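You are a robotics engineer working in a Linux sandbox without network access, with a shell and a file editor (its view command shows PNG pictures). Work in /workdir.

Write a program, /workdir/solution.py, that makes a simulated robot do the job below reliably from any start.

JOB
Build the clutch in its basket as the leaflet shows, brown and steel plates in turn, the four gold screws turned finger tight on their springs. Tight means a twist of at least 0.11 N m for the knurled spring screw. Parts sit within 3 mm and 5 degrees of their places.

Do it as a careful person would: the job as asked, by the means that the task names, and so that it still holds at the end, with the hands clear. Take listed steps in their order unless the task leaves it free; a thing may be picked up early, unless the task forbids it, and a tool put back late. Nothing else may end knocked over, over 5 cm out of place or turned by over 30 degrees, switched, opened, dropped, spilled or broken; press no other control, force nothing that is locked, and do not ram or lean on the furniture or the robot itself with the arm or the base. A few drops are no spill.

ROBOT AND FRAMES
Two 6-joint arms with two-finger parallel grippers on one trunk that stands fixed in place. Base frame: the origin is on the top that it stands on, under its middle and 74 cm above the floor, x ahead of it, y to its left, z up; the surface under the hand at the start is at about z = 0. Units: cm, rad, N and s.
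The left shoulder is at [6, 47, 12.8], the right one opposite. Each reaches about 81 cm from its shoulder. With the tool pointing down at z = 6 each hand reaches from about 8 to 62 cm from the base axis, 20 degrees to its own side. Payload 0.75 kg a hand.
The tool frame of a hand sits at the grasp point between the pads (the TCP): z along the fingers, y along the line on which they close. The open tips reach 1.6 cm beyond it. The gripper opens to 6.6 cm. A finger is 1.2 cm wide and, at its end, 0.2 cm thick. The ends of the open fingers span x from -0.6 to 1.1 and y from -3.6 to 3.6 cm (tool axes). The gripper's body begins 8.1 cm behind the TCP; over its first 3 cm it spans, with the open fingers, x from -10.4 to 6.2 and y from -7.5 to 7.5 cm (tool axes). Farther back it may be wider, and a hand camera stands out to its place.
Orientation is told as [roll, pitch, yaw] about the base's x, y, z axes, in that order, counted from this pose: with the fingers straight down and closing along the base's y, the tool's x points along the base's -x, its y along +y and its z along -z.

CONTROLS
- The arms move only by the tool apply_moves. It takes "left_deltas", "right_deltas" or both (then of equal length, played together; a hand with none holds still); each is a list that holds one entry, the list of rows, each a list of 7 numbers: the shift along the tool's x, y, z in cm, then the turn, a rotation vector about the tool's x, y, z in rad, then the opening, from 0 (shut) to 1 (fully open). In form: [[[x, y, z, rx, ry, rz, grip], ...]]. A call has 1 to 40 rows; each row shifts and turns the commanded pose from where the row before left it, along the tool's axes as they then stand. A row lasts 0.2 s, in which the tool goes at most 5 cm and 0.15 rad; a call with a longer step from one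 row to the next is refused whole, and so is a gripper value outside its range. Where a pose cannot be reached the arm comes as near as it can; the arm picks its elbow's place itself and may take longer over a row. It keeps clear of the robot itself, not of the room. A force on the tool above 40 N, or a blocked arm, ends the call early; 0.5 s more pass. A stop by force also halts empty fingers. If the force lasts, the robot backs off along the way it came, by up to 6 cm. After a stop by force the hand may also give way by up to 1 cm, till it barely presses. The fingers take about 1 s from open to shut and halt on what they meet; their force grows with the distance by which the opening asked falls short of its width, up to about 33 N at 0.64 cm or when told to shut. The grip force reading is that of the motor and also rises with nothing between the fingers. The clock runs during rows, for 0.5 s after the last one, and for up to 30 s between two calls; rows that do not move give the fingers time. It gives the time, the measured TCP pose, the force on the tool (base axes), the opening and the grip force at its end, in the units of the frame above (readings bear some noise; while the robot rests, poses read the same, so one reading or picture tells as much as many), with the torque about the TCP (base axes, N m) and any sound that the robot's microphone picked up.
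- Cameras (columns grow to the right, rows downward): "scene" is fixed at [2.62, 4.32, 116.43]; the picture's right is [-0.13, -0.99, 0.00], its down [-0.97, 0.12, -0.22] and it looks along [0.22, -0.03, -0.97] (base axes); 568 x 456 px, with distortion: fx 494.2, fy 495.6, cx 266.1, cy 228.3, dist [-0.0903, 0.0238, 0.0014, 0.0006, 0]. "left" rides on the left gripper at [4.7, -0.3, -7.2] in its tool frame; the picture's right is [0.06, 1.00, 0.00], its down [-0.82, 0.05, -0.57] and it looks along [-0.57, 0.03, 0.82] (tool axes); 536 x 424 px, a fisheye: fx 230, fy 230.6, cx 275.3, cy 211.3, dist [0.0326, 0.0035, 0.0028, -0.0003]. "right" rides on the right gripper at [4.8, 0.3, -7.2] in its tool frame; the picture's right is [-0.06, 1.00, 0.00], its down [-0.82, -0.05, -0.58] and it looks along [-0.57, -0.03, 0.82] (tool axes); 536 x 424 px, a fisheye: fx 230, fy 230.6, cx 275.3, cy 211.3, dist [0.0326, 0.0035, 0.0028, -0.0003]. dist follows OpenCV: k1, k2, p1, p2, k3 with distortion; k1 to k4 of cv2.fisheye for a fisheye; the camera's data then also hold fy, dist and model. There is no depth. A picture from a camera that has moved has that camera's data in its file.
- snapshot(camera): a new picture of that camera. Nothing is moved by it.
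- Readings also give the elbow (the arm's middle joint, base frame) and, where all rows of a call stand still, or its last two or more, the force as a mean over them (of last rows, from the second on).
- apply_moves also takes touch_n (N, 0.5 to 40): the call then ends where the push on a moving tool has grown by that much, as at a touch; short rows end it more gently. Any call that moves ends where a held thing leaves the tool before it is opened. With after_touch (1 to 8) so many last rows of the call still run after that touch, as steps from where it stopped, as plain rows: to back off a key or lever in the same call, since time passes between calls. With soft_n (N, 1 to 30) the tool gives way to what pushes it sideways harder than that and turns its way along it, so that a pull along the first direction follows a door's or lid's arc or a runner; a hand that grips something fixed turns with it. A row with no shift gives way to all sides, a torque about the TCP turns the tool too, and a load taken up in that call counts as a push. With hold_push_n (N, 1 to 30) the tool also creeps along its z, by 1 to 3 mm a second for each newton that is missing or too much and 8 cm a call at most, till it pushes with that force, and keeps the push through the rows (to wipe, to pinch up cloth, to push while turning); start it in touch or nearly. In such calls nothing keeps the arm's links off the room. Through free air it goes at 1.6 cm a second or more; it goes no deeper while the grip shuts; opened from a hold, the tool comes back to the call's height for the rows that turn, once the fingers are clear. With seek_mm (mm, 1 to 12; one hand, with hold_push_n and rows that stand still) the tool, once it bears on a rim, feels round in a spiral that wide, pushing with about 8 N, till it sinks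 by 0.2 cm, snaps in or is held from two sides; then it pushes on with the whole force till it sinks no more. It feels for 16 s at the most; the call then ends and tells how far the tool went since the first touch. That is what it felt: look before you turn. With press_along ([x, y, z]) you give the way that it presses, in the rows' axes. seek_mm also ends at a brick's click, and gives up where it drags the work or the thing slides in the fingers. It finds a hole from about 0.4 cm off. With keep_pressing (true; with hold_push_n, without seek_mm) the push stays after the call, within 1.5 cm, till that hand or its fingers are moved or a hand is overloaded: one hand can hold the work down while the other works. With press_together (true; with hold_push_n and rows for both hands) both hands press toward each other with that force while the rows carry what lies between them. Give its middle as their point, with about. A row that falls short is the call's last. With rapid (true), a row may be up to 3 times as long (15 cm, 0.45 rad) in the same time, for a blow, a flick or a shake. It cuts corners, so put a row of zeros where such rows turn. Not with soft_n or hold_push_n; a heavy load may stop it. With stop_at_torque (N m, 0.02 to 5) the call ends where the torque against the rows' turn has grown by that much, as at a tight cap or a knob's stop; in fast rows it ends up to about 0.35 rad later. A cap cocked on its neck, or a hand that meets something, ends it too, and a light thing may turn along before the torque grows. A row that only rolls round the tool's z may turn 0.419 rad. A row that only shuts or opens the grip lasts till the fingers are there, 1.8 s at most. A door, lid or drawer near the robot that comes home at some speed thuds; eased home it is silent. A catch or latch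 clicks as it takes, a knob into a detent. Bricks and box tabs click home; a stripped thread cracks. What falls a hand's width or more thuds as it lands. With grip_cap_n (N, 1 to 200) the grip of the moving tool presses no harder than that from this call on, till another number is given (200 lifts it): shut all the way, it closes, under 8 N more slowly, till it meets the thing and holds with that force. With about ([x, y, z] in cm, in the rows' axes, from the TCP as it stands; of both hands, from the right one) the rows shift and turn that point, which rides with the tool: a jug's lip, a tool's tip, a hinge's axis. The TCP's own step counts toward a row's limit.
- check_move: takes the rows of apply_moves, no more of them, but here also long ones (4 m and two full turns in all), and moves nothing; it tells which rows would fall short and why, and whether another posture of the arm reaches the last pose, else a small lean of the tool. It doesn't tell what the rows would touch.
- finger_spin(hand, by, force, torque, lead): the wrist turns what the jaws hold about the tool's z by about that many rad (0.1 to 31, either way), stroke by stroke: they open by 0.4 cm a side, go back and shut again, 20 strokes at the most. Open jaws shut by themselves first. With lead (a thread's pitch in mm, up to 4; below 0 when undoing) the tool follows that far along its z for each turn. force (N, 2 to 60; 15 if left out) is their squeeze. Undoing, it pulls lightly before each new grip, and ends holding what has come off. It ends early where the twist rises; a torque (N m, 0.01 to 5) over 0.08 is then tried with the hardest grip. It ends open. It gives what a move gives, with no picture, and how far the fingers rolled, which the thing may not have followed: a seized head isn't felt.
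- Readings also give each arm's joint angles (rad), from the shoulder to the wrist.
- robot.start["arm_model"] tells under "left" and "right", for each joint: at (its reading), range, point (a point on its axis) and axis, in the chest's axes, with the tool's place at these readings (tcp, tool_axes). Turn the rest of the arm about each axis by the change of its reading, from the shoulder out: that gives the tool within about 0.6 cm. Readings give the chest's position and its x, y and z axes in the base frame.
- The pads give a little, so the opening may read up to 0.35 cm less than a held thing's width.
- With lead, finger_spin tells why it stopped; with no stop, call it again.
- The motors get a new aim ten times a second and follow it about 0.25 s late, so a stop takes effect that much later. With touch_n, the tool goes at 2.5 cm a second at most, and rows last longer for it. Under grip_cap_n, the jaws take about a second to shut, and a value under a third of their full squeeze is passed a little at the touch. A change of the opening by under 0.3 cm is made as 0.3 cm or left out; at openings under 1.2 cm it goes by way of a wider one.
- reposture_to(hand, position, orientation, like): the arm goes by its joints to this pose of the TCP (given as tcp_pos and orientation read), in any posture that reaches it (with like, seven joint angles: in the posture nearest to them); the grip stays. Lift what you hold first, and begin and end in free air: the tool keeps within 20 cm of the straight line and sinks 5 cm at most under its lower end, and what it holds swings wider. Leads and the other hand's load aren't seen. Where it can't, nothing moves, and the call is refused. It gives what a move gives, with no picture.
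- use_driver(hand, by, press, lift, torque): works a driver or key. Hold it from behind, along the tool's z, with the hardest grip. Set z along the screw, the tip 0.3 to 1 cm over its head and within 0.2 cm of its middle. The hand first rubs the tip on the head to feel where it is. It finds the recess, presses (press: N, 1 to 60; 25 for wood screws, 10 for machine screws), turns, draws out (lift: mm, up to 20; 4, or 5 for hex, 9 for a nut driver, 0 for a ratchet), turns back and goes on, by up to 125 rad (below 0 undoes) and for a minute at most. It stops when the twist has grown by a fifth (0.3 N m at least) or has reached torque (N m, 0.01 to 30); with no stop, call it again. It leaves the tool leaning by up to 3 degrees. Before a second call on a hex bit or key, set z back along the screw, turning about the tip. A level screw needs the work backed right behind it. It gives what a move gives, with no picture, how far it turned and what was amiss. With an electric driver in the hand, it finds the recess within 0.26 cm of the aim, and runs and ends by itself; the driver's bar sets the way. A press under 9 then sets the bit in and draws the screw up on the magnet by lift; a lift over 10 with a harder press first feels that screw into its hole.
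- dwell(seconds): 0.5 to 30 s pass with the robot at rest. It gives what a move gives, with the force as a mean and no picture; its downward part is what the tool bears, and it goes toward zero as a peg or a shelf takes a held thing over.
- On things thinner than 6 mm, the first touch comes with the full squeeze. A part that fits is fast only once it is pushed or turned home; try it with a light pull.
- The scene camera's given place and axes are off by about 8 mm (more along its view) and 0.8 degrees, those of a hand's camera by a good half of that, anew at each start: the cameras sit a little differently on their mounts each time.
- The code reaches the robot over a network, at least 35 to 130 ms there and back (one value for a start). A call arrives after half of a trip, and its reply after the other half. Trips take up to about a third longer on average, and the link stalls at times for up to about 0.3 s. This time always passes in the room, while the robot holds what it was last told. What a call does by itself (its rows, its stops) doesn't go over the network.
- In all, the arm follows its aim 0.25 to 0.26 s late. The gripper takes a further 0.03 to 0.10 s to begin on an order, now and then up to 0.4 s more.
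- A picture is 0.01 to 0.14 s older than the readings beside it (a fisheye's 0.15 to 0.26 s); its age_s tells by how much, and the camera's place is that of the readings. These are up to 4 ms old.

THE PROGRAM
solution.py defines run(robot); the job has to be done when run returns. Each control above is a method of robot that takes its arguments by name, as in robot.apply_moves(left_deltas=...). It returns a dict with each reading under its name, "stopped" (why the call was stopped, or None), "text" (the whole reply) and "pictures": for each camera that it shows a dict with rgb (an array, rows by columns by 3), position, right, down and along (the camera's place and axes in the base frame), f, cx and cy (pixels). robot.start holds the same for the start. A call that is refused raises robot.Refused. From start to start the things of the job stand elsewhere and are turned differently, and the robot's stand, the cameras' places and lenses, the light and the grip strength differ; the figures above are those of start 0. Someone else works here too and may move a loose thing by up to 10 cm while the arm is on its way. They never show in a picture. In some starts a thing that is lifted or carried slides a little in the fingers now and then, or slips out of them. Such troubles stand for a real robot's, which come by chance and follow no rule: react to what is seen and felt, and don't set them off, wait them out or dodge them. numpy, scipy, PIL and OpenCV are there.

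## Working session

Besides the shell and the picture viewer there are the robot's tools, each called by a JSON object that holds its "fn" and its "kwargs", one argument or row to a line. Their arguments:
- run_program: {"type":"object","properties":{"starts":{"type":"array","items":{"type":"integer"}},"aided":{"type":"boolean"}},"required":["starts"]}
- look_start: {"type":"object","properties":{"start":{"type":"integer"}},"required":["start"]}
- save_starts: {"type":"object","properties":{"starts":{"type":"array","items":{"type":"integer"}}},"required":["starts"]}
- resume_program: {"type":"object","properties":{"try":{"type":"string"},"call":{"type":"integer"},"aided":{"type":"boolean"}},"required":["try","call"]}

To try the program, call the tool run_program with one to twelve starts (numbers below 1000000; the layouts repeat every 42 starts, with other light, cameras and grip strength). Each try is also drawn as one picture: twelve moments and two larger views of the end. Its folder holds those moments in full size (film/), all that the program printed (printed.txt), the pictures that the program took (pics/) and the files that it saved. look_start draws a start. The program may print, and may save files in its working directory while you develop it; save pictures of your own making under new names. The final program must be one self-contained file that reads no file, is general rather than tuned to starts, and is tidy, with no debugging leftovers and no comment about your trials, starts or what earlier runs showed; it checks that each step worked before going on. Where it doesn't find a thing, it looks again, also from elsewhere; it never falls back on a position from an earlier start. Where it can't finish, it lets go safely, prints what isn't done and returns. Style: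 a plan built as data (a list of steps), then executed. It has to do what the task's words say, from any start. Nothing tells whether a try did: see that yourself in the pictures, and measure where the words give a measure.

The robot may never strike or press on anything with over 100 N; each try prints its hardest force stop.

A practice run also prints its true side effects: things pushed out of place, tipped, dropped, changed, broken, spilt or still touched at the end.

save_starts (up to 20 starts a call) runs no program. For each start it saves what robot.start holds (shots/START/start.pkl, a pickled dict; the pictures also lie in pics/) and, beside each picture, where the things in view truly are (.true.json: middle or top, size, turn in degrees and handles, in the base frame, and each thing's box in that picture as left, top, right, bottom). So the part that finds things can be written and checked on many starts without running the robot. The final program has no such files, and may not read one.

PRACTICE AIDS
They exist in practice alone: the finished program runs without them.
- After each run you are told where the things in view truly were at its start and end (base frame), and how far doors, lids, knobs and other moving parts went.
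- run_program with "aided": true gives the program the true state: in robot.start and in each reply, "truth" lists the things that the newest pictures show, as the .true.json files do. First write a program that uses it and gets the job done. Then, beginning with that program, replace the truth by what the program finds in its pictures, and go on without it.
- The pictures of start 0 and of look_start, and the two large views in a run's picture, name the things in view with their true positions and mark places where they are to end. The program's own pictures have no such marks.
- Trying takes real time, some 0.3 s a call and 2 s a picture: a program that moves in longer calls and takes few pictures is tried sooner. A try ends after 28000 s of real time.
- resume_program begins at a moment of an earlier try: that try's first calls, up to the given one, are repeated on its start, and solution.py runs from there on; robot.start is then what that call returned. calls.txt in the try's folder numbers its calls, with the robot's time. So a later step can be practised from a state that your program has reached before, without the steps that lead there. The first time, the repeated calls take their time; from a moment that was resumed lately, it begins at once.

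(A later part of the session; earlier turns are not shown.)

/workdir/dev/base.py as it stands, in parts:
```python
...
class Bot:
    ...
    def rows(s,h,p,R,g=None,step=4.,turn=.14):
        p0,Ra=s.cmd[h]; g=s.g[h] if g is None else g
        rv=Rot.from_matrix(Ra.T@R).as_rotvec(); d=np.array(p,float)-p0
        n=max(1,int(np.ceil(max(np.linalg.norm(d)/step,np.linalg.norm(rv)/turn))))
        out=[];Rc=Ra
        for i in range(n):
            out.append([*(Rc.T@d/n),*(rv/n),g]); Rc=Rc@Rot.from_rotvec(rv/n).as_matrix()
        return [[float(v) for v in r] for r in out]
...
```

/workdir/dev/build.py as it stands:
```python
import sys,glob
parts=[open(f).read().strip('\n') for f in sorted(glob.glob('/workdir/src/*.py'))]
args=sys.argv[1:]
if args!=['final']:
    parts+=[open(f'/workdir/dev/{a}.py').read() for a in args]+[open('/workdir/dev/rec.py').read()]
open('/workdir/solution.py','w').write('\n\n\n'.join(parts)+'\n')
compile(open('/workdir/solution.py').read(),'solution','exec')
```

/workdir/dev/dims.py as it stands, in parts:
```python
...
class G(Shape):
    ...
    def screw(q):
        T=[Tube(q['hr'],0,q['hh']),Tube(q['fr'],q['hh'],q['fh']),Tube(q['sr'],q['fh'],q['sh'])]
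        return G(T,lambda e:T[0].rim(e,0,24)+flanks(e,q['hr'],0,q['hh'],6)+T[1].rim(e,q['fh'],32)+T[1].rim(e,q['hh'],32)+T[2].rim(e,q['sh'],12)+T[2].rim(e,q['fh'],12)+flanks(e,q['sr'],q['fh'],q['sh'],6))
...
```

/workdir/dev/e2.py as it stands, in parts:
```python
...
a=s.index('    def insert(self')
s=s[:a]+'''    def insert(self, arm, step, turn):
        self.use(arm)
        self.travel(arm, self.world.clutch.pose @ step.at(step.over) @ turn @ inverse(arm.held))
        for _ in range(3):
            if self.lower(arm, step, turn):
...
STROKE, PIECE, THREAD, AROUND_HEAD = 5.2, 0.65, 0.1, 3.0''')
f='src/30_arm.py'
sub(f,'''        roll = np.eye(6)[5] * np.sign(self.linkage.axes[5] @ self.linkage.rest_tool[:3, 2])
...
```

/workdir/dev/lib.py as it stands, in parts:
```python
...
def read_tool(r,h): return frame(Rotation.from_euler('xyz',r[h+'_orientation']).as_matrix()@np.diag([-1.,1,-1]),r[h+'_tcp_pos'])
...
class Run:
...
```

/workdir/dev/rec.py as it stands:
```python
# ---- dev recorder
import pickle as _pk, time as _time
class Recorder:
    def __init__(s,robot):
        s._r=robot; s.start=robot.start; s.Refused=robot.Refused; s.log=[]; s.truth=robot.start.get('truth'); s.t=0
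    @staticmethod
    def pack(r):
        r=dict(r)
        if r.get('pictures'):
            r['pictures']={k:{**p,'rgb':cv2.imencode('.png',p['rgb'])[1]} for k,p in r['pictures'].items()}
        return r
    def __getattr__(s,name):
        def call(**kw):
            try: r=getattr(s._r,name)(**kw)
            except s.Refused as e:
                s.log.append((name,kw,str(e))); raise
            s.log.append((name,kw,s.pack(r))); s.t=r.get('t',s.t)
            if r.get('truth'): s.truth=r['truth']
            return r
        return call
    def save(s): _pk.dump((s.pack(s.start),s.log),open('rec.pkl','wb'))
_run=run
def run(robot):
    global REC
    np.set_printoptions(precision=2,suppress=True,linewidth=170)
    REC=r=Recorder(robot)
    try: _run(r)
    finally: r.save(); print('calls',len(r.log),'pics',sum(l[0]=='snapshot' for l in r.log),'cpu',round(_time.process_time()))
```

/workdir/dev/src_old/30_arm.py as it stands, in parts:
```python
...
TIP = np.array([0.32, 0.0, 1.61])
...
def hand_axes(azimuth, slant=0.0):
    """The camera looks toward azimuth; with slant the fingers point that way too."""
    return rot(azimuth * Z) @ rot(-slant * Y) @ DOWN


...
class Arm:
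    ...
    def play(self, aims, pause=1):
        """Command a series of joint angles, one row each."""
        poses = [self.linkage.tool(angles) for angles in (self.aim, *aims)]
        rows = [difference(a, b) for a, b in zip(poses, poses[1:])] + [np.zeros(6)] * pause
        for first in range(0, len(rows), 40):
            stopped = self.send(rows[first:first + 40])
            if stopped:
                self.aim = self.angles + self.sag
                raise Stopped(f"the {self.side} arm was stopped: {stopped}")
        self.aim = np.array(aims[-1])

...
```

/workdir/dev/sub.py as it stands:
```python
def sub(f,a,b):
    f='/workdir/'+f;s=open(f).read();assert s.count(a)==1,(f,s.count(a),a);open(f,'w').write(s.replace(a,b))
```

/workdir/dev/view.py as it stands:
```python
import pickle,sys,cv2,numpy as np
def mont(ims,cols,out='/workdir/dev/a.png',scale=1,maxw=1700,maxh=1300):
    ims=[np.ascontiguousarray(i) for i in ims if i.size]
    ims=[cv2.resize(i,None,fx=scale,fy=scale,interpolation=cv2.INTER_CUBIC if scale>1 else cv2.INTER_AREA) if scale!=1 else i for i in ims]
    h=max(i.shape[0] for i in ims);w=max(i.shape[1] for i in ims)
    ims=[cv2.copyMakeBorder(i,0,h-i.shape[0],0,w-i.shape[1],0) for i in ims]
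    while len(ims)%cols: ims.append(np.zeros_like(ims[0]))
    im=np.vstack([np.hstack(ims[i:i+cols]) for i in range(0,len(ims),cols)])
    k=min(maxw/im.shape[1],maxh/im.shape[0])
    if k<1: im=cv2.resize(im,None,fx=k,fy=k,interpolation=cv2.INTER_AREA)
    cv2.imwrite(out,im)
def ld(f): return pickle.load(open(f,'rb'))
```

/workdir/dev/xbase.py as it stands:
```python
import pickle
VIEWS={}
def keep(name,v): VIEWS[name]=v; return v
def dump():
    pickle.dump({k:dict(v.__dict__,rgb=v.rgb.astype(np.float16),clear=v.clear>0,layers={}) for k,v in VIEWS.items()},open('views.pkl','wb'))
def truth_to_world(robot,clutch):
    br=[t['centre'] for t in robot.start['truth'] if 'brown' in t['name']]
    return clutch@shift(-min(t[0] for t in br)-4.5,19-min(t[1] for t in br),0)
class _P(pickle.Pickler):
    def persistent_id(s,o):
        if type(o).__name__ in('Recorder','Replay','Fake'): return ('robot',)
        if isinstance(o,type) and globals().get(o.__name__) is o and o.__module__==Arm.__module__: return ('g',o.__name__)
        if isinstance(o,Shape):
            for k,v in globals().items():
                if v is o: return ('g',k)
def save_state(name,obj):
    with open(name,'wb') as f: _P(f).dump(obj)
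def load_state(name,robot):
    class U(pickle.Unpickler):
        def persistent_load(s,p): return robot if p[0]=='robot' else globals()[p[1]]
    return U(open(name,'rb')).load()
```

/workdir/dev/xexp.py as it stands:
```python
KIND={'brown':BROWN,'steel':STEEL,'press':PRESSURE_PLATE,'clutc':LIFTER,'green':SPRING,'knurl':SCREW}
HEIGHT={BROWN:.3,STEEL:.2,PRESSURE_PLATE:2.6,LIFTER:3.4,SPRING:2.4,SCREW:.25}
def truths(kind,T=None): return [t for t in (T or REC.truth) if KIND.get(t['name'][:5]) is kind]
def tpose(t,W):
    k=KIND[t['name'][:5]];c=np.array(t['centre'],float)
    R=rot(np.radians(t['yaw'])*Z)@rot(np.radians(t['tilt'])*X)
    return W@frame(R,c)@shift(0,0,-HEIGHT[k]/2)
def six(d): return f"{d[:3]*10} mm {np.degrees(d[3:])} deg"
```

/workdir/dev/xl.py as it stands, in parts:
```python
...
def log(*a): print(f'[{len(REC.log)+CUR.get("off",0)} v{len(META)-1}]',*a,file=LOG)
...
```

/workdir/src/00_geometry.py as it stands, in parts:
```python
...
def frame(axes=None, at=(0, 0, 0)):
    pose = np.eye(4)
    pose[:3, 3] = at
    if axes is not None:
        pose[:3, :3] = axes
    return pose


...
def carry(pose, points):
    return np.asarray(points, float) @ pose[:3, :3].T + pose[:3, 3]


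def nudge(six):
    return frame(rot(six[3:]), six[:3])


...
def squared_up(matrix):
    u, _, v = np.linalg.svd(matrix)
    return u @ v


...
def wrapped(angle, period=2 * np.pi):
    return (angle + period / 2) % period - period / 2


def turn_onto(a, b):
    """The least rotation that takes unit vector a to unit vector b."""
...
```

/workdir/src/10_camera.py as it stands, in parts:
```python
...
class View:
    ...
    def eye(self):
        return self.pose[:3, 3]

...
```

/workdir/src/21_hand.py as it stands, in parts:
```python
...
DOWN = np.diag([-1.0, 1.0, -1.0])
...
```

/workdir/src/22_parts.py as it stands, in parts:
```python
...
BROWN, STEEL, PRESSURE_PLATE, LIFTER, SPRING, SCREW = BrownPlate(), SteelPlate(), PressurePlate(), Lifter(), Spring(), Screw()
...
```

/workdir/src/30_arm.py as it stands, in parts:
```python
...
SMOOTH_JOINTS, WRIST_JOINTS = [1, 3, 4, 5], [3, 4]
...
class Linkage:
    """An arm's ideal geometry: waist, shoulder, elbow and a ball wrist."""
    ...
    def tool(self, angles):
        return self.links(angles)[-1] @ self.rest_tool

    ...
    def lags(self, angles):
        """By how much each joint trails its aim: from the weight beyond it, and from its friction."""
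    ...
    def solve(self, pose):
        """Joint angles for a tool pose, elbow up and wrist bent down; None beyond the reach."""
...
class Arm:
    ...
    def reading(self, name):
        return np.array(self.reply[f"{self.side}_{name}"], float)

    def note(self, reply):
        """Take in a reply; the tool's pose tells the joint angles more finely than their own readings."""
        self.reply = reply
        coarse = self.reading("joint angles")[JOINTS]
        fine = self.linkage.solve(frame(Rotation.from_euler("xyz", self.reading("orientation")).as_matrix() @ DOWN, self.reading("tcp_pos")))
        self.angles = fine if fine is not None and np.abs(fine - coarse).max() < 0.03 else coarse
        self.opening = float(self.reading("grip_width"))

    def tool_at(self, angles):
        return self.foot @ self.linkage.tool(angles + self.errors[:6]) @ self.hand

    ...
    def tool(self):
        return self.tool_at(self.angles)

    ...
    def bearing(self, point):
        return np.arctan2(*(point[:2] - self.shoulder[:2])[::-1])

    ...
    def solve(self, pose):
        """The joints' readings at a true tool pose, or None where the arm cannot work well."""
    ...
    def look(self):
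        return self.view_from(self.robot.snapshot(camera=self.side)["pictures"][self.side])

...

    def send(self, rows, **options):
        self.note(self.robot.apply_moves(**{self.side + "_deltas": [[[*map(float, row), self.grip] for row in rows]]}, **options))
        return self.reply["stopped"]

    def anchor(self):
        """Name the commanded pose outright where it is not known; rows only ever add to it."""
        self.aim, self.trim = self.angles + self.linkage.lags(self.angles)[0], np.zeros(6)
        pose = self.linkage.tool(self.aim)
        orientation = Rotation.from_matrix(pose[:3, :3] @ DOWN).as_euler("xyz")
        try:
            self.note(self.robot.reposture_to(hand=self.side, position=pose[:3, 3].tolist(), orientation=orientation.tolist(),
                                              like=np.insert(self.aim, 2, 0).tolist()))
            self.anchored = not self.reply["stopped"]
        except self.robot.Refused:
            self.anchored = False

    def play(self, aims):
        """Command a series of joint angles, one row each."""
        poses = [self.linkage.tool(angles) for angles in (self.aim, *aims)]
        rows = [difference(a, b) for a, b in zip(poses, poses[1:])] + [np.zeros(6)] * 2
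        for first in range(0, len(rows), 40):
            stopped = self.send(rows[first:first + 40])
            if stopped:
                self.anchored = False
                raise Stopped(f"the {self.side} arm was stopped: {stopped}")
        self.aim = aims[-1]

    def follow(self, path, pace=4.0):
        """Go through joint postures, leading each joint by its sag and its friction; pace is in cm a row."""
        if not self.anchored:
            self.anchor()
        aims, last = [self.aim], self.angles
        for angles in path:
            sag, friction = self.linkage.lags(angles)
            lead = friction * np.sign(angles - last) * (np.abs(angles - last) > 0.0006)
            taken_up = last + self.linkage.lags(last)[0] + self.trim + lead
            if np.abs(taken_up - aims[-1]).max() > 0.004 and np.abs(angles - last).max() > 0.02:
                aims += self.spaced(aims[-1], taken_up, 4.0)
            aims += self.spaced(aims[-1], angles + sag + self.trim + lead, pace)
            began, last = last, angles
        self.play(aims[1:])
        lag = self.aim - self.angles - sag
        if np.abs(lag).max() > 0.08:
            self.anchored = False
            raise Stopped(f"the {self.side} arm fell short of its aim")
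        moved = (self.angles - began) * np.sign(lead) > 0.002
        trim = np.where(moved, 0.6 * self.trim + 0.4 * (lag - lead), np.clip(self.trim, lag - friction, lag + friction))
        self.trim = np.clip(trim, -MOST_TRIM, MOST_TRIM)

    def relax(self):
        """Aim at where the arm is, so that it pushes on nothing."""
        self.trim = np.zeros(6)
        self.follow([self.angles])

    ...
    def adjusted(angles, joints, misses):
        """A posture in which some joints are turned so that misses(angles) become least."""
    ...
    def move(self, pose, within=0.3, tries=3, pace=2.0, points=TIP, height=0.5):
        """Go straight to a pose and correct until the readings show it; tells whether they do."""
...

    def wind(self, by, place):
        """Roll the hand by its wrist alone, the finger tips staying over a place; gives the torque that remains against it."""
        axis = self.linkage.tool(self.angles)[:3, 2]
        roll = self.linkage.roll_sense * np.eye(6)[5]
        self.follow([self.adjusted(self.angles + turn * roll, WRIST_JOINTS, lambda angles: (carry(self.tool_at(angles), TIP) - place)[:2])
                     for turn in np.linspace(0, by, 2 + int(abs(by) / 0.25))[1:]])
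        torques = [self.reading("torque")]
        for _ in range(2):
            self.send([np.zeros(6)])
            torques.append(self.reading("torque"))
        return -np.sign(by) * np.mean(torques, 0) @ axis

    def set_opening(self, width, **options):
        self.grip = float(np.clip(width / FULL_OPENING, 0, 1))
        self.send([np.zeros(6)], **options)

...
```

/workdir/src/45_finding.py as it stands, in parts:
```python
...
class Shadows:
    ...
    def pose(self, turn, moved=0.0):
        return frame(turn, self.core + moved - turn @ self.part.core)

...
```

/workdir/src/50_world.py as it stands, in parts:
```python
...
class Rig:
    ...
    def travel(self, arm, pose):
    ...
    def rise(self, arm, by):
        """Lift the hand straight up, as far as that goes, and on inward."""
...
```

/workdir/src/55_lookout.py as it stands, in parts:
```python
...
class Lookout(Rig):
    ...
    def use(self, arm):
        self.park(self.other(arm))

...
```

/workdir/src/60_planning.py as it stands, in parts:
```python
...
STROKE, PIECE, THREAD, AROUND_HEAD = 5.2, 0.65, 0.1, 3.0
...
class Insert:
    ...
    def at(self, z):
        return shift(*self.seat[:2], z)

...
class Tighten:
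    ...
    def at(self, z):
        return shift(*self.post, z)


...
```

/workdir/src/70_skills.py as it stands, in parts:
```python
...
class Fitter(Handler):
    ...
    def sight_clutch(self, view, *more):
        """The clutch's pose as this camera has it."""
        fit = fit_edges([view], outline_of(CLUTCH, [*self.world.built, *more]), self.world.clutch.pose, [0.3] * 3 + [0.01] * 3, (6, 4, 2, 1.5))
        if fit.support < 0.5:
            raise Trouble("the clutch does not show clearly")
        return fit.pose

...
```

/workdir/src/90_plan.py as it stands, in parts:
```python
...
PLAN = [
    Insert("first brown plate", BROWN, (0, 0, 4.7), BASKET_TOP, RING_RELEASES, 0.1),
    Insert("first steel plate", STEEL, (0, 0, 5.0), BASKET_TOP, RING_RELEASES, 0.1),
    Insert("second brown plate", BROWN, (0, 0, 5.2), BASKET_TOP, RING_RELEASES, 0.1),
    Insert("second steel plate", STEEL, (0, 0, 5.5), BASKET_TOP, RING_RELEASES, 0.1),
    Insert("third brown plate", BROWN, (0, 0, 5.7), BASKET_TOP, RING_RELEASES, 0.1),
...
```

```bash
cd /workdir; for s in 0 7 33; do echo START $s; awk '/===== tightening screw 1/{exit}1' runs/025_start$s/log.txt | grep -B7 -A8 "TROUBLE" | cut -c1-190; done | head -120; cd dev; python - <<'E'
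from lib import *
for d in ['025_start0','025_start7','025_start33']:
    R=Run(d)
    for i,(n,k,r) in enumerate(R.log[:1200]):
        if isinstance(r,dict) and r.get('stopped'): print(d,i,n,[ (a[:5],len(b[0]),round(b[0][0][6],2)) for a,b in k.items() if 'deltas' in a],r['stopped'][:70],r.get('sound'))
E
```

```text
START 0
[86 v43] locate brown plate [29.1 18.8  1.5] score 0.89 truth err [ 0.2 -0.3 -0.2] tilt 0/0 yaw -90
[86 v43] route 0.9 direct
[86 v43] PICK brown plate left [29.1 18.8  1.5] slope 0.00 upper True table False open 3.6
[89 v44] spot (0.3 0.1 -0.1 mm|0.3 0.3 -0.1) 0.90 n128 truth err [ 0.5 -0.3 -0.2] tilt 0/0 yaw -90
[93 v44] grasp left w 1.87 of 1.97 miss (0.2 0.7 1.1 mm|-0.9 0.5 0.0)
[95 v45] hold (0.4 -0.2 0.3 mm|-0.0 0.3 0.3) w 1.87 [9] max 0.79 n95 truth err [0.6 0.2 0.8] tilt 0/1 yaw -90
[95 v45] INSERT left slope 0.02
[96 v45] TROUBLE the left arm was stopped: stopped in row 15 (left hand): the held thing left the tool; the commanded pose is now the measured one in ['g', 'insert', 'travel', 'follow', 'pla
[98 v45] anchor left True moved [ 0.1 -0.2 -0. ]
[110 v49] loose [('pressu', 50.3, 39.0, 0.7), ('brown ', 45.1, 18.7, 1.4), ('brown ', 29.1, 34.8, 1.5), ('steel ', 28.9, -19.2, 1.4), ('steel ', 28.8, -35.2, 1.3), ('spring', 20.1, 3.2, 1.3)
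[114 v51] locate brown plate [21.9  4.7  1.2] score 0.85 truth err [0.7 0.  0.9] tilt 9/9 yaw 133
[114 v51] route 1.6 direct
[114 v51] PICK brown plate right [21.9  4.7  1.2] slope 0.16 upper True table False open 3.6
[118 v52] spot (-0.6 0.7 -0.4 mm|-0.4 -0.5 0.0) 0.91 n118 truth err [-0.1  0.1  0.4] tilt 9/10 yaw 133
[126 v52] grasp right w 1.87 of 1.97 miss (0.0 0.6 -0.1 mm|0.1 0.0 -0.3)
[128 v53] hold (-0.0 0.1 0.3 mm|-3.1 6.0 -0.3) w 1.87 [9] max 0.82 n96 truth err [-0.3 -0.   0.3] tilt 7/7 yaw 133
--
[205 v73] settled (0.8 0.6 -0.6 mm|0.1 -0.0 -0.0) 0.84 0.83 0.59 0.49 0.43 n126 truth err [ 0.6 -0.8 -0.1] tilt 0/0 yaw -180
[205 v73] ===== second steel plate t 376.0 cpu 39
[210 v75] locate steel plate [ 28.9 -35.2   1.3] score 0.93 truth err [ 1.5  0.  -1.3] tilt 0/1 yaw -90
[210 v75] route 2.8 direct
[210 v75] PICK steel plate right [ 28.9 -35.2   1.3] slope 0.02 upper True table False open 2.2
[213 v76] spot (-0.7 0.7 0.7 mm|-0.6 -0.5 0.1) 0.90 n97 truth err [ 0.5 -0.3 -0.5] tilt 0/0 yaw -90
[218 v76] grasp right w 1.07 of 1.17 miss (0.6 0.4 0.6 mm|0.6 -0.3 -0.3)
[219 v76] TROUBLE the right arm was stopped: stopped in row 9 (right hand): the held thing left the tool; the commanded pose is now the measured one in ['rise', 'g', 'move', 'follow', 'play'
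[220 v76] anchor right True moved [-0.3 -0.1 -0. ]
[233 v80] loose [('pressu', 50.3, 39.0, 0.7), ('brown ', 29.1, 34.8, 1.5), ('spring', 20.1, 3.2, 1.3), ('spring', 38.3, -21.0, 1.2), ('spring', 39.1, -32.1, 1.4), ('spring', 49.6, -0.7, 1.2)
[237 v82] locate steel plate [ 28.2 -35.4   1.3] score 0.92 truth err [ 1.  -0.7 -1.4] tilt 0/1 yaw -89
[237 v82] route 2.8 direct
[237 v82] PICK steel plate right [ 28.2 -35.4   1.3] slope 0.02 upper True table False open 2.8
[240 v83] spot (-0.5 0.9 0.4 mm|0.1 -1.1 0.0) 0.96 n111 truth err [ 0.5  0.1 -1. ] tilt 0/0 yaw -89
[245 v83] grasp right w 1.07 of 1.17 miss (0.5 1.4 1.4 mm|-1.4 0.8 0.2)
[247 v84] hold (-0.1 0.1 -0.2 mm|-1.1 1.1 -0.2) w 1.07 [9] max 0.83 n71 truth err [0.8 0.1 0. ] tilt 0/2 yaw -89
--
[540 v153] lowered True
[546 v154]  clutch (0.1 -0.1 0.4 mm|-0.1 -0.0 -0.0) 0.89 n264
[546 v154] settled (0.5 0.2 0.7 mm|0.4 0.6 0.0) 0.92 0.92 0.88 0.80 0.43 0.41 0.35 n48 truth err [0.4 0.3 0.2] tilt 0/1 yaw 30
[546 v154] ===== spring 4 t 957.6 cpu 64
[550 v156] locate spring [ 39.2 -32.1   1.3] score 0.93 truth err [1.  0.5 0.6] tilt 0/0 yaw 77
[550 v156] route 0.2 direct
[550 v156] PICK spring right [ 39.2 -32.1   1.3] slope 0.12 upper True table False open 3.3
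[553 v157] TROUBLE the spring is not where it was in ['fetch', 'g', 'pick', 'g', 'spot'] 0.00 n57
[559 v159] locate spring [ 39.2 -32.1   1.3] score -0.00 truth err [ 32.6 -82.6   0.6] tilt 0/0 yaw 77
[567 v163] loose [('screw', 44.9, 6.6, 1.2), ('screw', 27.5, -42.8, 1.0), ('screw', 27.7, -9.8, 1.3), ('screw', 19.7, -17.1, 1.2), ('spring', 36.0, -23.8, 1.3)] fixtures ['Leaflet', 'Rest', 
[571 v165] locate spring [ 36.  -23.8   1.3] score 0.90 truth err [1.  0.3 1.1] tilt 0/0 yaw 77
[571 v165] route 0.3 direct
[571 v165] PICK spring right [ 36.  -23.8   1.3] slope 0.12 upper True table False open 3.3
[574 v166] spot (-0.1 0.1 -0.2 mm|-0.1 0.2 -0.0) 0.86 n57 truth err [1.  0.4 0.9] tilt 0/0 yaw 77
[581 v166] grasp right w 1.67 of 1.7 miss (-0.9 -1.0 0.3 mm|0.1 0.3 -0.2)
[583 v167] hold (1.2 -0.1 -0.8 mm|0.2 1.2 -0.0) w 1.67 [9] max 0.85 n52 truth err [ 0.5 -0.7  2.4] tilt 0/1 yaw 75
START 7
[157 v62] locate brown plate [38.8 22.5  1.5] score 0.89 truth err [-0.1 -0.  -0.2] tilt 0/0 yaw -90
[157 v62] route 0.9 direct
[157 v62] PICK brown plate left [38.8 22.5  1.5] slope 0.01 upper True table False open 3.6
[160 v63] spot (0.2 0.0 0.2 mm|-0.3 0.3 -0.1) 0.87 n128 truth err [0.  0.2 0. ] tilt 0/0 yaw -90
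[164 v63] grasp left w 1.89 of 1.97 miss (0.6 0.2 1.7 mm|-0.4 1.2 0.1)
[166 v64] hold (0.2 -0.2 -0.2 mm|0.3 0.0 0.5) w 1.89 [9] max 0.80 n96 truth err [0.3 0.4 0.6] tilt 0/0 yaw -90
[166 v64] INSERT left slope 0.02
[167 v64] TROUBLE the left arm was stopped: stopped in row 11 (left hand): the held thing left the tool; the commanded pose is now the measured one in ['g', 'insert', 'travel', 'follow', 'pl
[169 v64] anchor left True moved [-0.5  0.6 -0. ]
[181 v68] loose [('pressu', 49.5, 40.6, 0.5), ('brown ', 23.3, 39.1, 1.5), ('steel ', 21.2, -15.6, 1.4), ('spring', 42.1, -3.4, 1.3), ('spring', 34.7, -33.6, 1.3), ('spring', 33.0, -23.3, 1.
[185 v70] locate brown plate [38.7 18.6  1. ] score 0.90 truth err [-0.2 -0.4  0.2] tilt 8/8 yaw -114
[185 v70] route 1.8 direct
[185 v70] PICK brown plate left [38.7 18.6  1. ] slope 0.14 upper True table False open 3.6
[188 v71] spot (0.5 0.2 -0.2 mm|-0.1 -0.2 0.2) 0.91 n129 truth err [0.3 0.  0.1] tilt 8/8 yaw -114
[192 v71] grasp left w 1.89 of 1.97 miss (-0.2 -0.3 0.8 mm|-1.0 -0.0 -0.2)
[194 v72] hold (-0.0 0.2 0.5 mm|0.4 -0.3 0.6) w 1.89 [9] max 0.85 n93 truth err [ 0.5  0.2 -0.3] tilt 8/9 yaw -114
START 33
[217 v77] locate brown plate [28.9 30.   1.5] score 0.88 truth err [-0.3 -0.5  0.3] tilt 0/0 yaw -90
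[217 v77] route 1.0 direct
[217 v77] PICK brown plate left [28.9 30.   1.5] slope 0.00 upper True table False open 3.6
[220 v78] spot (0.5 0.0 -0.3 mm|-0.1 0.0 0.2) 0.85 n129 truth err [ 0.2 -0.4  0. ] tilt 0/0 yaw -90
[226 v78] grasp left w 1.86 of 1.97 miss (-0.9 -0.7 -0.5 mm|-0.3 0.4 -0.4)
[228 v79] hold (0.1 0.1 -0.2 mm|-0.2 0.4 1.2) w 1.86 [9] max 0.81 n94 truth err [ 0.4 -0.1  0.4] tilt 0/0 yaw -89
[228 v79] INSERT left slope 0.02
[229 v79] TROUBLE the left arm was stopped: stopped in row 5 (left hand): the held thing left the tool; the commanded pose is now the measured one in ['g', 'insert', 'travel', 'follow', 'pla
[231 v79] anchor left True moved [ 0.7 -0.3 -0. ]
[243 v83] loose [('pressu', 49.5, 38.1, 0.7), ('spring', 45.3, -10.1, 1.3), ('spring', 49.8, -16.6, 1.0), ('spring', 16.1, -37.2, 1.4), ('spring', 39.9, -20.6, 1.4), ('screw', 41.1, -7.8, 2.
[247 v85] locate brown plate [29.4 29.   1.5] score 0.88 truth err [ 0.2 -0.2 -0.1] tilt 0/0 yaw -87
[247 v85] route 1.5 direct
[247 v85] PICK brown plate left [29.4 29.   1.5] slope 0.00 upper True table False open 3.6
[250 v86] spot (0.5 0.4 0.6 mm|0.2 0.3 -0.1) 0.88 n129 truth err [0.7 0.2 0.5] tilt 0/0 yaw -87
[255 v86] grasp left w 1.86 of 1.97 miss (1.0 -0.2 -0.5 mm|-0.4 0.7 0.1)
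[257 v87] hold (0.4 -0.2 0.0 mm|-0.2 0.0 0.9) w 1.86 [9] max 0.85 n96 truth err [ 1.  -0.4  1. ] tilt 0/1 yaw -87
025_start0 95 apply_moves [('left_', 22, 0.0)] stopped in row 15 (left hand): the held thing left the tool; the comma None
025_start0 218 apply_moves [('right', 9, 0.0)] stopped in row 9 (right hand): the held thing left the tool; the comma None
025_start0 1097 apply_moves [('left_', 1, 0.0)] stopped in row 1 (left hand): the held thing left the tool; the comman None
025_start7 166 apply_moves [('left_', 22, 0.0)] stopped in row 11 (left hand): the held thing left the tool; the comma None
025_start7 603 apply_moves [('right', 4, 0.0)] stopped in row 4 (right hand): it sank and bears again, or is held fro None
025_start33 228 apply_moves [('left_', 20, 0.0)] stopped in row 5 (left hand): the held thing left the tool; the comman None
025_start33 637 apply_moves [('left_', 4, 0.0)] stopped in row 4 (left hand): it sank and bears again, or is held from None
```

```bash
cd /workdir/dev; cat > e3.py <<'E'
from sub import sub
import os; os.chdir('/workdir')
f='src/30_arm.py'
sub(f,'''        return self.reply["stopped"]

    def anchor(self):
        """Name the commanded pose outright where it is not known; rows only ever add to it."""
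''','''        self.anchored &= not self.reply["stopped"]
        return self.reply["stopped"]

    def anchor(self):
        """Name the commanded pose outright where it is not known; rows only ever add to it."""
        if self.anchored:
            return
''')
sub(f,'''        except self.robot.Refused:
            self.anchored = False
''','''        except self.robot.Refused:
            pass
''')
sub(f,'''    def play(self, aims):''','''    def play(self, aims, pause=2, **options):''')
sub(f,'''[np.zeros(6)] * 2
        for first in range(0, len(rows), 40):
            stopped = self.send(rows[first:first + 40])
            if stopped:
                self.anchored = False
''','''[np.zeros(6)] * pause
        for first in range(0, len(rows), 40):
            stopped = self.send(rows[first:first + 40], **options)
            if stopped:
''')
sub(f,'''        if not self.anchored:
            self.anchor()
        aims''','''        self.anchor()
        aims''')
sub(f,'''**options)
        self.anchor()
''','''**options)
        self.anchored = False
        self.anchor()
''')
s=open(f).read()
a=s.index('    def wind(');b=s.index('    def set_opening(')
s=s[:a]+'''    def wind(self, by):
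        """Roll the hand by its wrist alone, about the middle of the finger tips; gives the torque that remains against it."""
        self.anchor()
        place, axis = carry(self.tool, TIP), self.linkage.tool(self.angles)[:3, 2]
        rolled = self.angles + np.outer(np.linspace(0, by, 2 + int(abs(by) / 0.41))[1:], self.linkage.roll_sense * np.eye(6)[5])
        postures = [self.adjusted(start, WRIST_JOINTS, lambda angles: (carry(self.tool_at(angles), TIP) - place)[:2]) for start in rolled]
        self.trim = np.zeros(6)
        self.play([angles + self.linkage.lags(angles)[0] for angles in postures], pause=0, rapid=True)
        return -np.sign(by) * self.reading("torque") @ axis

'''+s[b:]
open(f,'w').write(s)
E
python e3.py; cat > x8.py <<'E'
def run(robot):
    import glob
    f=glob.glob('/workdir/runs/025_start%s/state12_*'%os.getcwd().split('start')[-1].split('_')[0])[0];B=CUR['B']=load_state(f,robot);step=CUR['step']=PLAN[12]
    for a in B.arms: a.note(robot.start);a.anchored=False
    world=B.world;screw=world.built[-1];arm=B.arms[1]
    def over(clutch,az,tips): return frame(turn_onto(Z,clutch[:3,2])@hand_axes(az),carry(clutch@step.at(screw.pose[2,3]),tips*Z))@frame(at=-TIP)
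    az=arm.bearing(screw.core);az+=arm.linkage.roll_sense*arm.solve(over(world.clutch.pose,az,0))[5]+STROKE/2
    B.use(arm);arm.set_opening(3);B.travel(arm,over(world.clutch.pose,az,2.6));clutch=B.sight_clutch(arm.look());arm.move(over(clutch,az,1.9),.1,4,.7)
    def yaw(): return max(truths(SCREW),key=lambda t:t['centre'][2])['yaw']
    def rel(): return np.round((carry(arm.tool,TIP)-carry(clutch@step.at(screw.pose[2,3]),[0,0,0]))*10,1)
    def trial(name,tips,bys,push=0):
        t0=REC.t;n0=len(REC.log)
        try:
            arm.move(over(clutch,az,tips),.1,5,.7);n1=len(REC.log);arm.set_opening(0,grip_cap_n=200);r0=rel();w=arm.opening;out=[]
            for by in bys:
                y=yaw()
                if push:
                    k=int(by/.15)+1;arm.send([np.zeros(6)]*3+[np.r_[0,0,0,0,0,by/k]]*k,hold_push_n=push,about=[.32,0,0]);tq=-arm.reading('torque')@arm.linkage.tool(arm.angles)[:3,2]
                    out.append((round(tq,2),int(wrapped(y-yaw(),360)),arm.reading('force')[2],arm.reply['stopped']));arm.anchored=False
                else: out.append((round(arm.wind(by),2),int(wrapped(y-yaw(),360))))
            r1=rel();w1=arm.opening
            if push: arm.anchor()
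            arm.set_opening(3);back=arm.wind(-sum(bys))
            print(name,'moves',n1-n0,'at',r0,r1,'w',w,w1,str(out).replace('np.float64',''),'back %.2f'%back,'yaw',yaw(),'dt %.0f'%(REC.t-t0),arm.reply.get('sound') or '')
        except Trouble as t:
            print(name,'TROUBLE',t);arm.set_opening(3);arm.relax();B.rise(arm,2);B.travel(arm,over(world.clutch.pose,az,2.6));arm.move(over(clutch,az,1.9),.1,4,.7)
    for k in range(7):
        trial('run',.35,[5.2]);screw.pose[2,3]-=.083
    screw.pose[2,3]=9.28
    trial('seat',.35,[.3]*14)
    for k in range(2): trial('head',.35,[1.3]*4)
    trial('long',.35,[5.2]);trial('long',.35,[5.2])
    trial('deep',.2,[1.3]*4)
    trial('flange0',0,[1.3]*3);trial('flange',-.2,[1.3]*3)
    trial('push8',.2,[1.2]*2,8);trial('push16',.2,[1.2]*2,16);trial('head',.35,[1.3]*4)
E
cd ..; python dev/build.py xbase xexp xl x8; grep -n "" runs/025_start7/calls.txt | sed -n 663,668p
```

```text
663:663 1176.9 s apply_moves
664:664 1178.3 s apply_moves
665:665 1178.4 s snapshot
666:666 1179.7 s apply_moves
667:667 1185.5 s apply_moves
668:668 1187.9 s apply_moves
```

{"fn": "resume_program", "kwargs": {
  "try": "025_start7",
  "call": 665,
  "aided": true
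}}

```text
start 7: the program ran to its end; ended at 1439 s after 152 calls; force stops 0; side effects: none; picture: runs/026_start7/film.png
truly, at the start (base frame, cm): brown friction plate middle [23.5, 24.0, 1.5], turned -90.0 degrees; steel clutch plate middle [23.1, -14.7, 1.4], turned -90.0 degrees; brown friction plate middle [23.5, 40.0, 1.5], turned -90.0 degrees; steel clutch plate middle [14.7, -31.7, 0.3], turned -86.0 degrees; brown friction plate middle [39.5, 24.0, 1.5], turned -90.0 degrees; clutch lifter middle [19.0, 9.7, 1.7], turned -174.0 degrees; pressure plate middle [49.5, 42.3, 1.3], turned 68.0 degrees; green clutch spring middle [37.0, -32.2, 1.2], turned 84.0 degrees; green clutch spring middle [43.6, -1.8, 1.2], turned 155.0 degrees; green clutch spring middle [35.0, -22.0, 1.2], turned -103.0 degrees; green clutch spring middle [11.4, -2.4, 1.2], turned 34.0 degrees; knurled spring screw middle [40.3, -34.2, 1.4], turned 119.0 degrees; knurled spring screw middle [26.4, -38.0, 1.2], turned 4.0 degrees; knurled spring screw middle [37.3, 1.8, 1.3], turned 147.0 degrees; knurled spring screw middle [26.4, -15.2, 2.2], turned 94.0 degrees; leaflet middle [60.2, 7.5, 13.3], turned -91.0 degrees
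truly, at the end (base frame, cm): brown friction plate middle [28.0, 5.0, 4.8], turned -180.0 degrees; brown friction plate middle [28.0, 4.9, 5.8], turned -180.0 degrees; clutch lifter middle [28.0, 5.0, 6.3], turned -146.0 degrees; pressure plate middle [27.9, 5.0, 7.2], turned 0.0 degrees; green clutch spring middle [29.9, 3.0, 8.0], turned 173.0 degrees; green clutch spring middle [30.0, 6.9, 8.0], turned 161.0 degrees; green clutch spring middle [26.1, 3.1, 8.1], turned -88.0 degrees; green clutch spring middle [26.1, 6.9, 8.0], turned 18.0 degrees; knurled spring screw middle [40.3, -34.2, 1.4], turned 119.0 degrees; knurled spring screw middle [26.4, -38.0, 1.2], turned 4.0 degrees; knurled spring screw middle [29.9, 6.9, 9.4], turned -57.0 degrees; knurled spring screw middle [10.5, 4.3, 1.0], turned 148.0 degrees; leaflet middle [60.2, 7.5, 13.3], turned -91.0 degrees
run moves 5 at [-0.1  0.4  1.8] [-0.6 -0.2  2.4] w 1.76 1.47 [((0.15), -65)] back 0.10 yaw 13.0 dt 16 
run moves 1 at [-0.3 -0.   5.3] [ 0.  -0.3  4.7] w 1.44 1.44 [((0.16), -65)] back 0.13 yaw 79.0 dt 10 
run moves 2 at [-0.1  1.1  1.6] [-1.1  0.3  1. ] w 1.76 1.76 [((0.2), -63)] back 0.10 yaw 142.0 dt 11 
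run moves 1 at [ 0.  -0.5  5.3] [ 0.  -0.4  4.3] w 1.47 1.44 [((0.14), -61)] back 0.15 yaw -158.0 dt 10 
run moves 3 at [-0.2  0.1  3.4] [ 0.  -0.3  3. ] w 1.47 1.44 [((0.15), -60)] back 0.14 yaw -98.0 dt 13 
run moves 1 at [-0.1  0.1  2.7] [-0.4 -0.2  2. ] w 1.44 1.44 [((0.17), -61)] back 0.10 yaw -38.0 dt 10 
run moves 3 at [0.  1.2 4.7] [-1.   0.3  4.4] w 1.44 1.44 [((0.23), -60)] back 0.11 yaw 22.0 dt 13 
seat moves 2 at [-0.1  0.2  3.3] [-5.9 -5.6  3.1] w 1.47 1.41 [((0.24), 17), ((0.25), 16), ((0.26), 16), ((0.26), 5), ((0.28), 1), ((0.23), 1), ((0.3), 1), ((0.25), 0), ((0.3), 1), ((0.2), 0), ((0.27), 1), ((0.22), 0), ((0.25), 0), ((0.21), 0)] back 0.13 yaw -37.0 dt 19 
head moves 1 at [-0.3  0.6  3. ] [-10.4   4.3   2.6] w 1.44 1.15 [((0.27), 5), ((0.2), 3), ((0.28), 1), ((0.38), 1)] back 0.14 yaw -47.0 dt 14 
head moves 2 at [ 0.  -0.6  3.2] [ 0.5 -0.5  2.7] w 1.47 1.47 [((0.26), 0), ((0.13), 1), ((0.28), 1), ((0.18), 0)] back 0.12 yaw -49.0 dt 14 
long moves 1 at [-0.3  0.5  3. ] [-1.1  0.3  3. ] w 1.44 1.47 [((0.17), 2)] back 0.12 yaw -51.0 dt 10 
long moves 0 at [-0.2 -0.1  2.8] [-0.4 -0.3  2.8] w 1.47 1.47 [((0.25), 4)] back 0.15 yaw -55.0 dt 9 
deep moves 3 at [-0.2 -0.4  2.8] [ 0.8 -0.6  3.1] w 1.47 1.47 [((0.22), 1), ((0.21), 0), ((0.21), 1), ((0.26), 0)] back 0.14 yaw -58.0 dt 15 
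flange0 TROUBLE the left arm was stopped: stopped in row 3 (left hand): the held thing left the tool; the commanded pose is now the measured one
flange TROUBLE the left arm was stopped: stopped in row 4 (left hand): the held thing left the tool; the commanded pose is now the measured one
push8 moves 2 at [-0.3  0.5  1.7] [  1.9  -1.5 -11.7] w 1.76 1.66 [((0.19), 0, (7.6), None), ((0.22), 0, (8.1), None)] back 0.14 yaw -59.0 dt 14 
push16 moves 2 at [-0.1 -0.5  1.3] [  8.6  -9.  -23.3] w 1.76 1.34 [((0.8), -1, (14.1), None), ((0.42), -1, (13.5), None)] back 1.50 yaw -54.0 dt 15 
head moves 1 at [-0.2 -0.   4.8] [ 0.1 -0.4  5.4] w 1.47 1.47 [((0.26), 1), ((0.23), 1), ((0.18), 0), ((0.25), 1)] back 0.13 yaw -57.0 dt 14 
calls 152 pics 1 cpu 2
```

```bash
cd /workdir/dev; cat > t9.py <<'E'
from lib import *
D=[]
for d in ['025_start0','025_start7','025_start33']:
    R=Run(d);st=R.start;chest=frame(squared_up(np.array(st["chest axes"],float).T),st["chest position"])
    L={s:Linkage(st['arm_model'][s],chest) for s in('left','right')};cmd={};q={}
    for i,(n,k,r) in enumerate(R.log[:660]):
        if isinstance(r,str) or n=='snapshot': continue
        if n=='reposture_to':
            s=k['hand'];cmd[s]=frame(Rotation.from_euler('xyz',k['orientation']).as_matrix()@DOWN,k['position']);q[s]=L[s].solve(read_tool(r,s));continue
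        s='left' if 'left_deltas' in k else 'right';rows=np.array(k[s+'_deltas'][0])
        if s not in cmd: continue
        a0=L[s].solve(cmd[s])
        for row in rows: cmd[s]=cmd[s]@nudge(row[:6])
        if r['stopped'] or 'hold_push_n' in k: del cmd[s];continue
        a1=L[s].solve(cmd[s]);q1=L[s].solve(read_tool(r,s));sag,fr=L[s].lags(q1)
        D.append((a0,a1,q[s],q1,sag,fr,np.full(6,len(rows)),np.full(6,r[s+'_grip_width']<2.6)));q[s]=q1
D=np.array(D);a0,a1,q0,q1,sag,fr,n,_=D.transpose(1,0,2)
big=np.abs(a1-a0).max(1)
for j in range(6):
    want=a1[:,j]-sag[:,j]-q0[:,j];sg=np.sign(want);pred=np.maximum(abs(want)-fr[:,j],0);got=(q1[:,j]-q0[:,j])*sg
    print('joint',j,'fr %.1f'%(1000*fr[:,j].mean()))
    for lo,hi in((-1,1e-9),(1e-9,.002),(.002,.004),(.004,.008),(.008,.016),(.016,.04),(.04,.2),(.2,9)):
        m=(pred>lo)&(pred<=hi)&(big>1e-4)
        if m.sum()>3: e=(got-pred)[m]*1000;print('   pred %5.0f..%5.0f n %3d  over mean %5.1f sd %4.1f  stuck %.2f | signed bias %.1f'%(lo*1000,hi*1000,m.sum(),e.mean(),e.std(),np.mean(abs(got[m])<.0005),(e*sg[m]).mean()))
E
python t9.py
```

```text
joint 0 fr 4.6
   pred -1000..    0 n 624  over mean   0.1 sd  0.7  stuck 0.65 | signed bias 0.0
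   pred     0..    2 n  77  over mean  -0.4 sd  2.3  stuck 0.53 | signed bias 1.4
   pred     2..    4 n  29  over mean  -1.1 sd  1.9  stuck 0.31 | signed bias 1.2
   pred     4..    8 n  34  over mean  -1.6 sd  1.7  stuck 0.00 | signed bias 1.0
   pred     8..   16 n  35  over mean  -2.4 sd  2.3  stuck 0.00 | signed bias 2.0
   pred    16..   40 n   9  over mean   1.3 sd  4.3  stuck 0.00 | signed bias 3.4
   pred    40..  200 n  56  over mean   0.7 sd  3.6  stuck 0.00 | signed bias 0.8
   pred   200.. 9000 n 284  over mean   1.0 sd  4.6  stuck 0.00 | signed bias 1.8
joint 1 fr 12.2
   pred -1000..    0 n 287  over mean   1.0 sd  3.2  stuck 0.36 | signed bias 0.1
   pred     0..    2 n  61  over mean   2.5 sd  3.3  stuck 0.10 | signed bias 0.7
   pred     2..    4 n  63  over mean   0.5 sd  3.2  stuck 0.11 | signed bias 0.9
   pred     4..    8 n 108  over mean  -1.1 sd  3.8  stuck 0.11 | signed bias 1.9
   pred     8..   16 n 107  over mean  -0.9 sd  5.1  stuck 0.02 | signed bias 3.2
   pred    16..   40 n 114  over mean  -0.1 sd  4.4  stuck 0.00 | signed bias 0.2
   pred    40..  200 n 182  over mean   1.6 sd  7.1  stuck 0.00 | signed bias -0.0
   pred   200.. 9000 n 226  over mean   1.6 sd  6.1  stuck 0.00 | signed bias 0.1
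joint 2 fr 7.0
   pred -1000..    0 n 539  over mean   0.0 sd  2.9  stuck 0.24 | signed bias 0.2
   pred     0..    2 n  54  over mean  -2.1 sd  4.5  stuck 0.15 | signed bias 2.4
   pred     2..    4 n  13  over mean  -1.3 sd  3.4  stuck 0.08 | signed bias 2.3
   pred     8..   16 n  11  over mean   2.7 sd  5.3  stuck 0.00 | signed bias 3.7
   pred    16..   40 n  45  over mean   0.1 sd  5.0  stuck 0.00 | signed bias 0.9
   pred    40..  200 n 225  over mean  -1.0 sd  7.2  stuck 0.00 | signed bias 0.5
   pred   200.. 9000 n 258  over mean  -0.5 sd  8.2  stuck 0.00 | signed bias -0.5
joint 3 fr 2.3
   pred -1000..    0 n 254  over mean   0.3 sd  2.0  stuck 0.31 | signed bias -0.6
   pred     0..    2 n 147  over mean   1.3 sd  2.3  stuck 0.09 | signed bias -0.9
   pred     2..    4 n 168  over mean   0.4 sd  2.9  stuck 0.10 | signed bias -1.0
   pred     4..    8 n 208  over mean  -0.0 sd  3.1  stuck 0.02 | signed bias -0.7
   pred     8..   16 n  80  over mean  -0.6 sd  3.7  stuck 0.03 | signed bias -0.8
   pred    16..   40 n  64  over mean   0.1 sd  3.6  stuck 0.00 | signed bias -1.0
   pred    40..  200 n  47  over mean   0.7 sd  4.4  stuck 0.00 | signed bias -1.1
   pred   200.. 9000 n 180  over mean  -0.0 sd  3.3  stuck 0.00 | signed bias -0.8
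joint 4 fr 2.7
   pred -1000..    0 n 134  over mean   1.6 sd  6.5  stuck 0.16 | signed bias -2.2
   pred     0..    2 n  83  over mean   1.8 sd  5.9  stuck 0.05 | signed bias -1.6
   pred     2..    4 n  78  over mean   2.3 sd  4.8  stuck 0.03 | signed bias -1.3
   pred     4..    8 n 137  over mean   0.7 sd  5.5  stuck 0.06 | signed bias -0.8
   pred     8..   16 n 165  over mean  -2.2 sd  6.4  stuck 0.04 | signed bias -2.1
   pred    16..   40 n  61  over mean  -2.0 sd  7.2  stuck 0.00 | signed bias -3.3
   pred    40..  200 n 251  over mean   0.9 sd  6.2  stuck 0.00 | signed bias -1.3
   pred   200.. 9000 n 239  over mean   0.9 sd  6.5  stuck 0.00 | signed bias -1.5
joint 5 fr 4.3
   pred -1000..    0 n 246  over mean   0.5 sd  1.9  stuck 0.36 | signed bias 0.3
   pred     0..    2 n 107  over mean   1.3 sd  2.9  stuck 0.18 | signed bias 0.7
   pred     2..    4 n 168  over mean   0.7 sd  2.6  stuck 0.11 | signed bias 0.1
   pred     4..    8 n 179  over mean  -0.5 sd  3.2  stuck 0.07 | signed bias 0.5
   pred     8..   16 n  99  over mean  -0.4 sd  4.5  stuck 0.01 | signed bias 0.5
   pred    16..   40 n  47  over mean  -1.7 sd  5.1  stuck 0.00 | signed bias 0.4
   pred    40..  200 n  35  over mean  -0.8 sd  5.6  stuck 0.00 | signed bias 1.4
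   pred   200.. 9000 n 267  over mean  -0.8 sd  4.7  stuck 0.00 | signed bias 0.8
```

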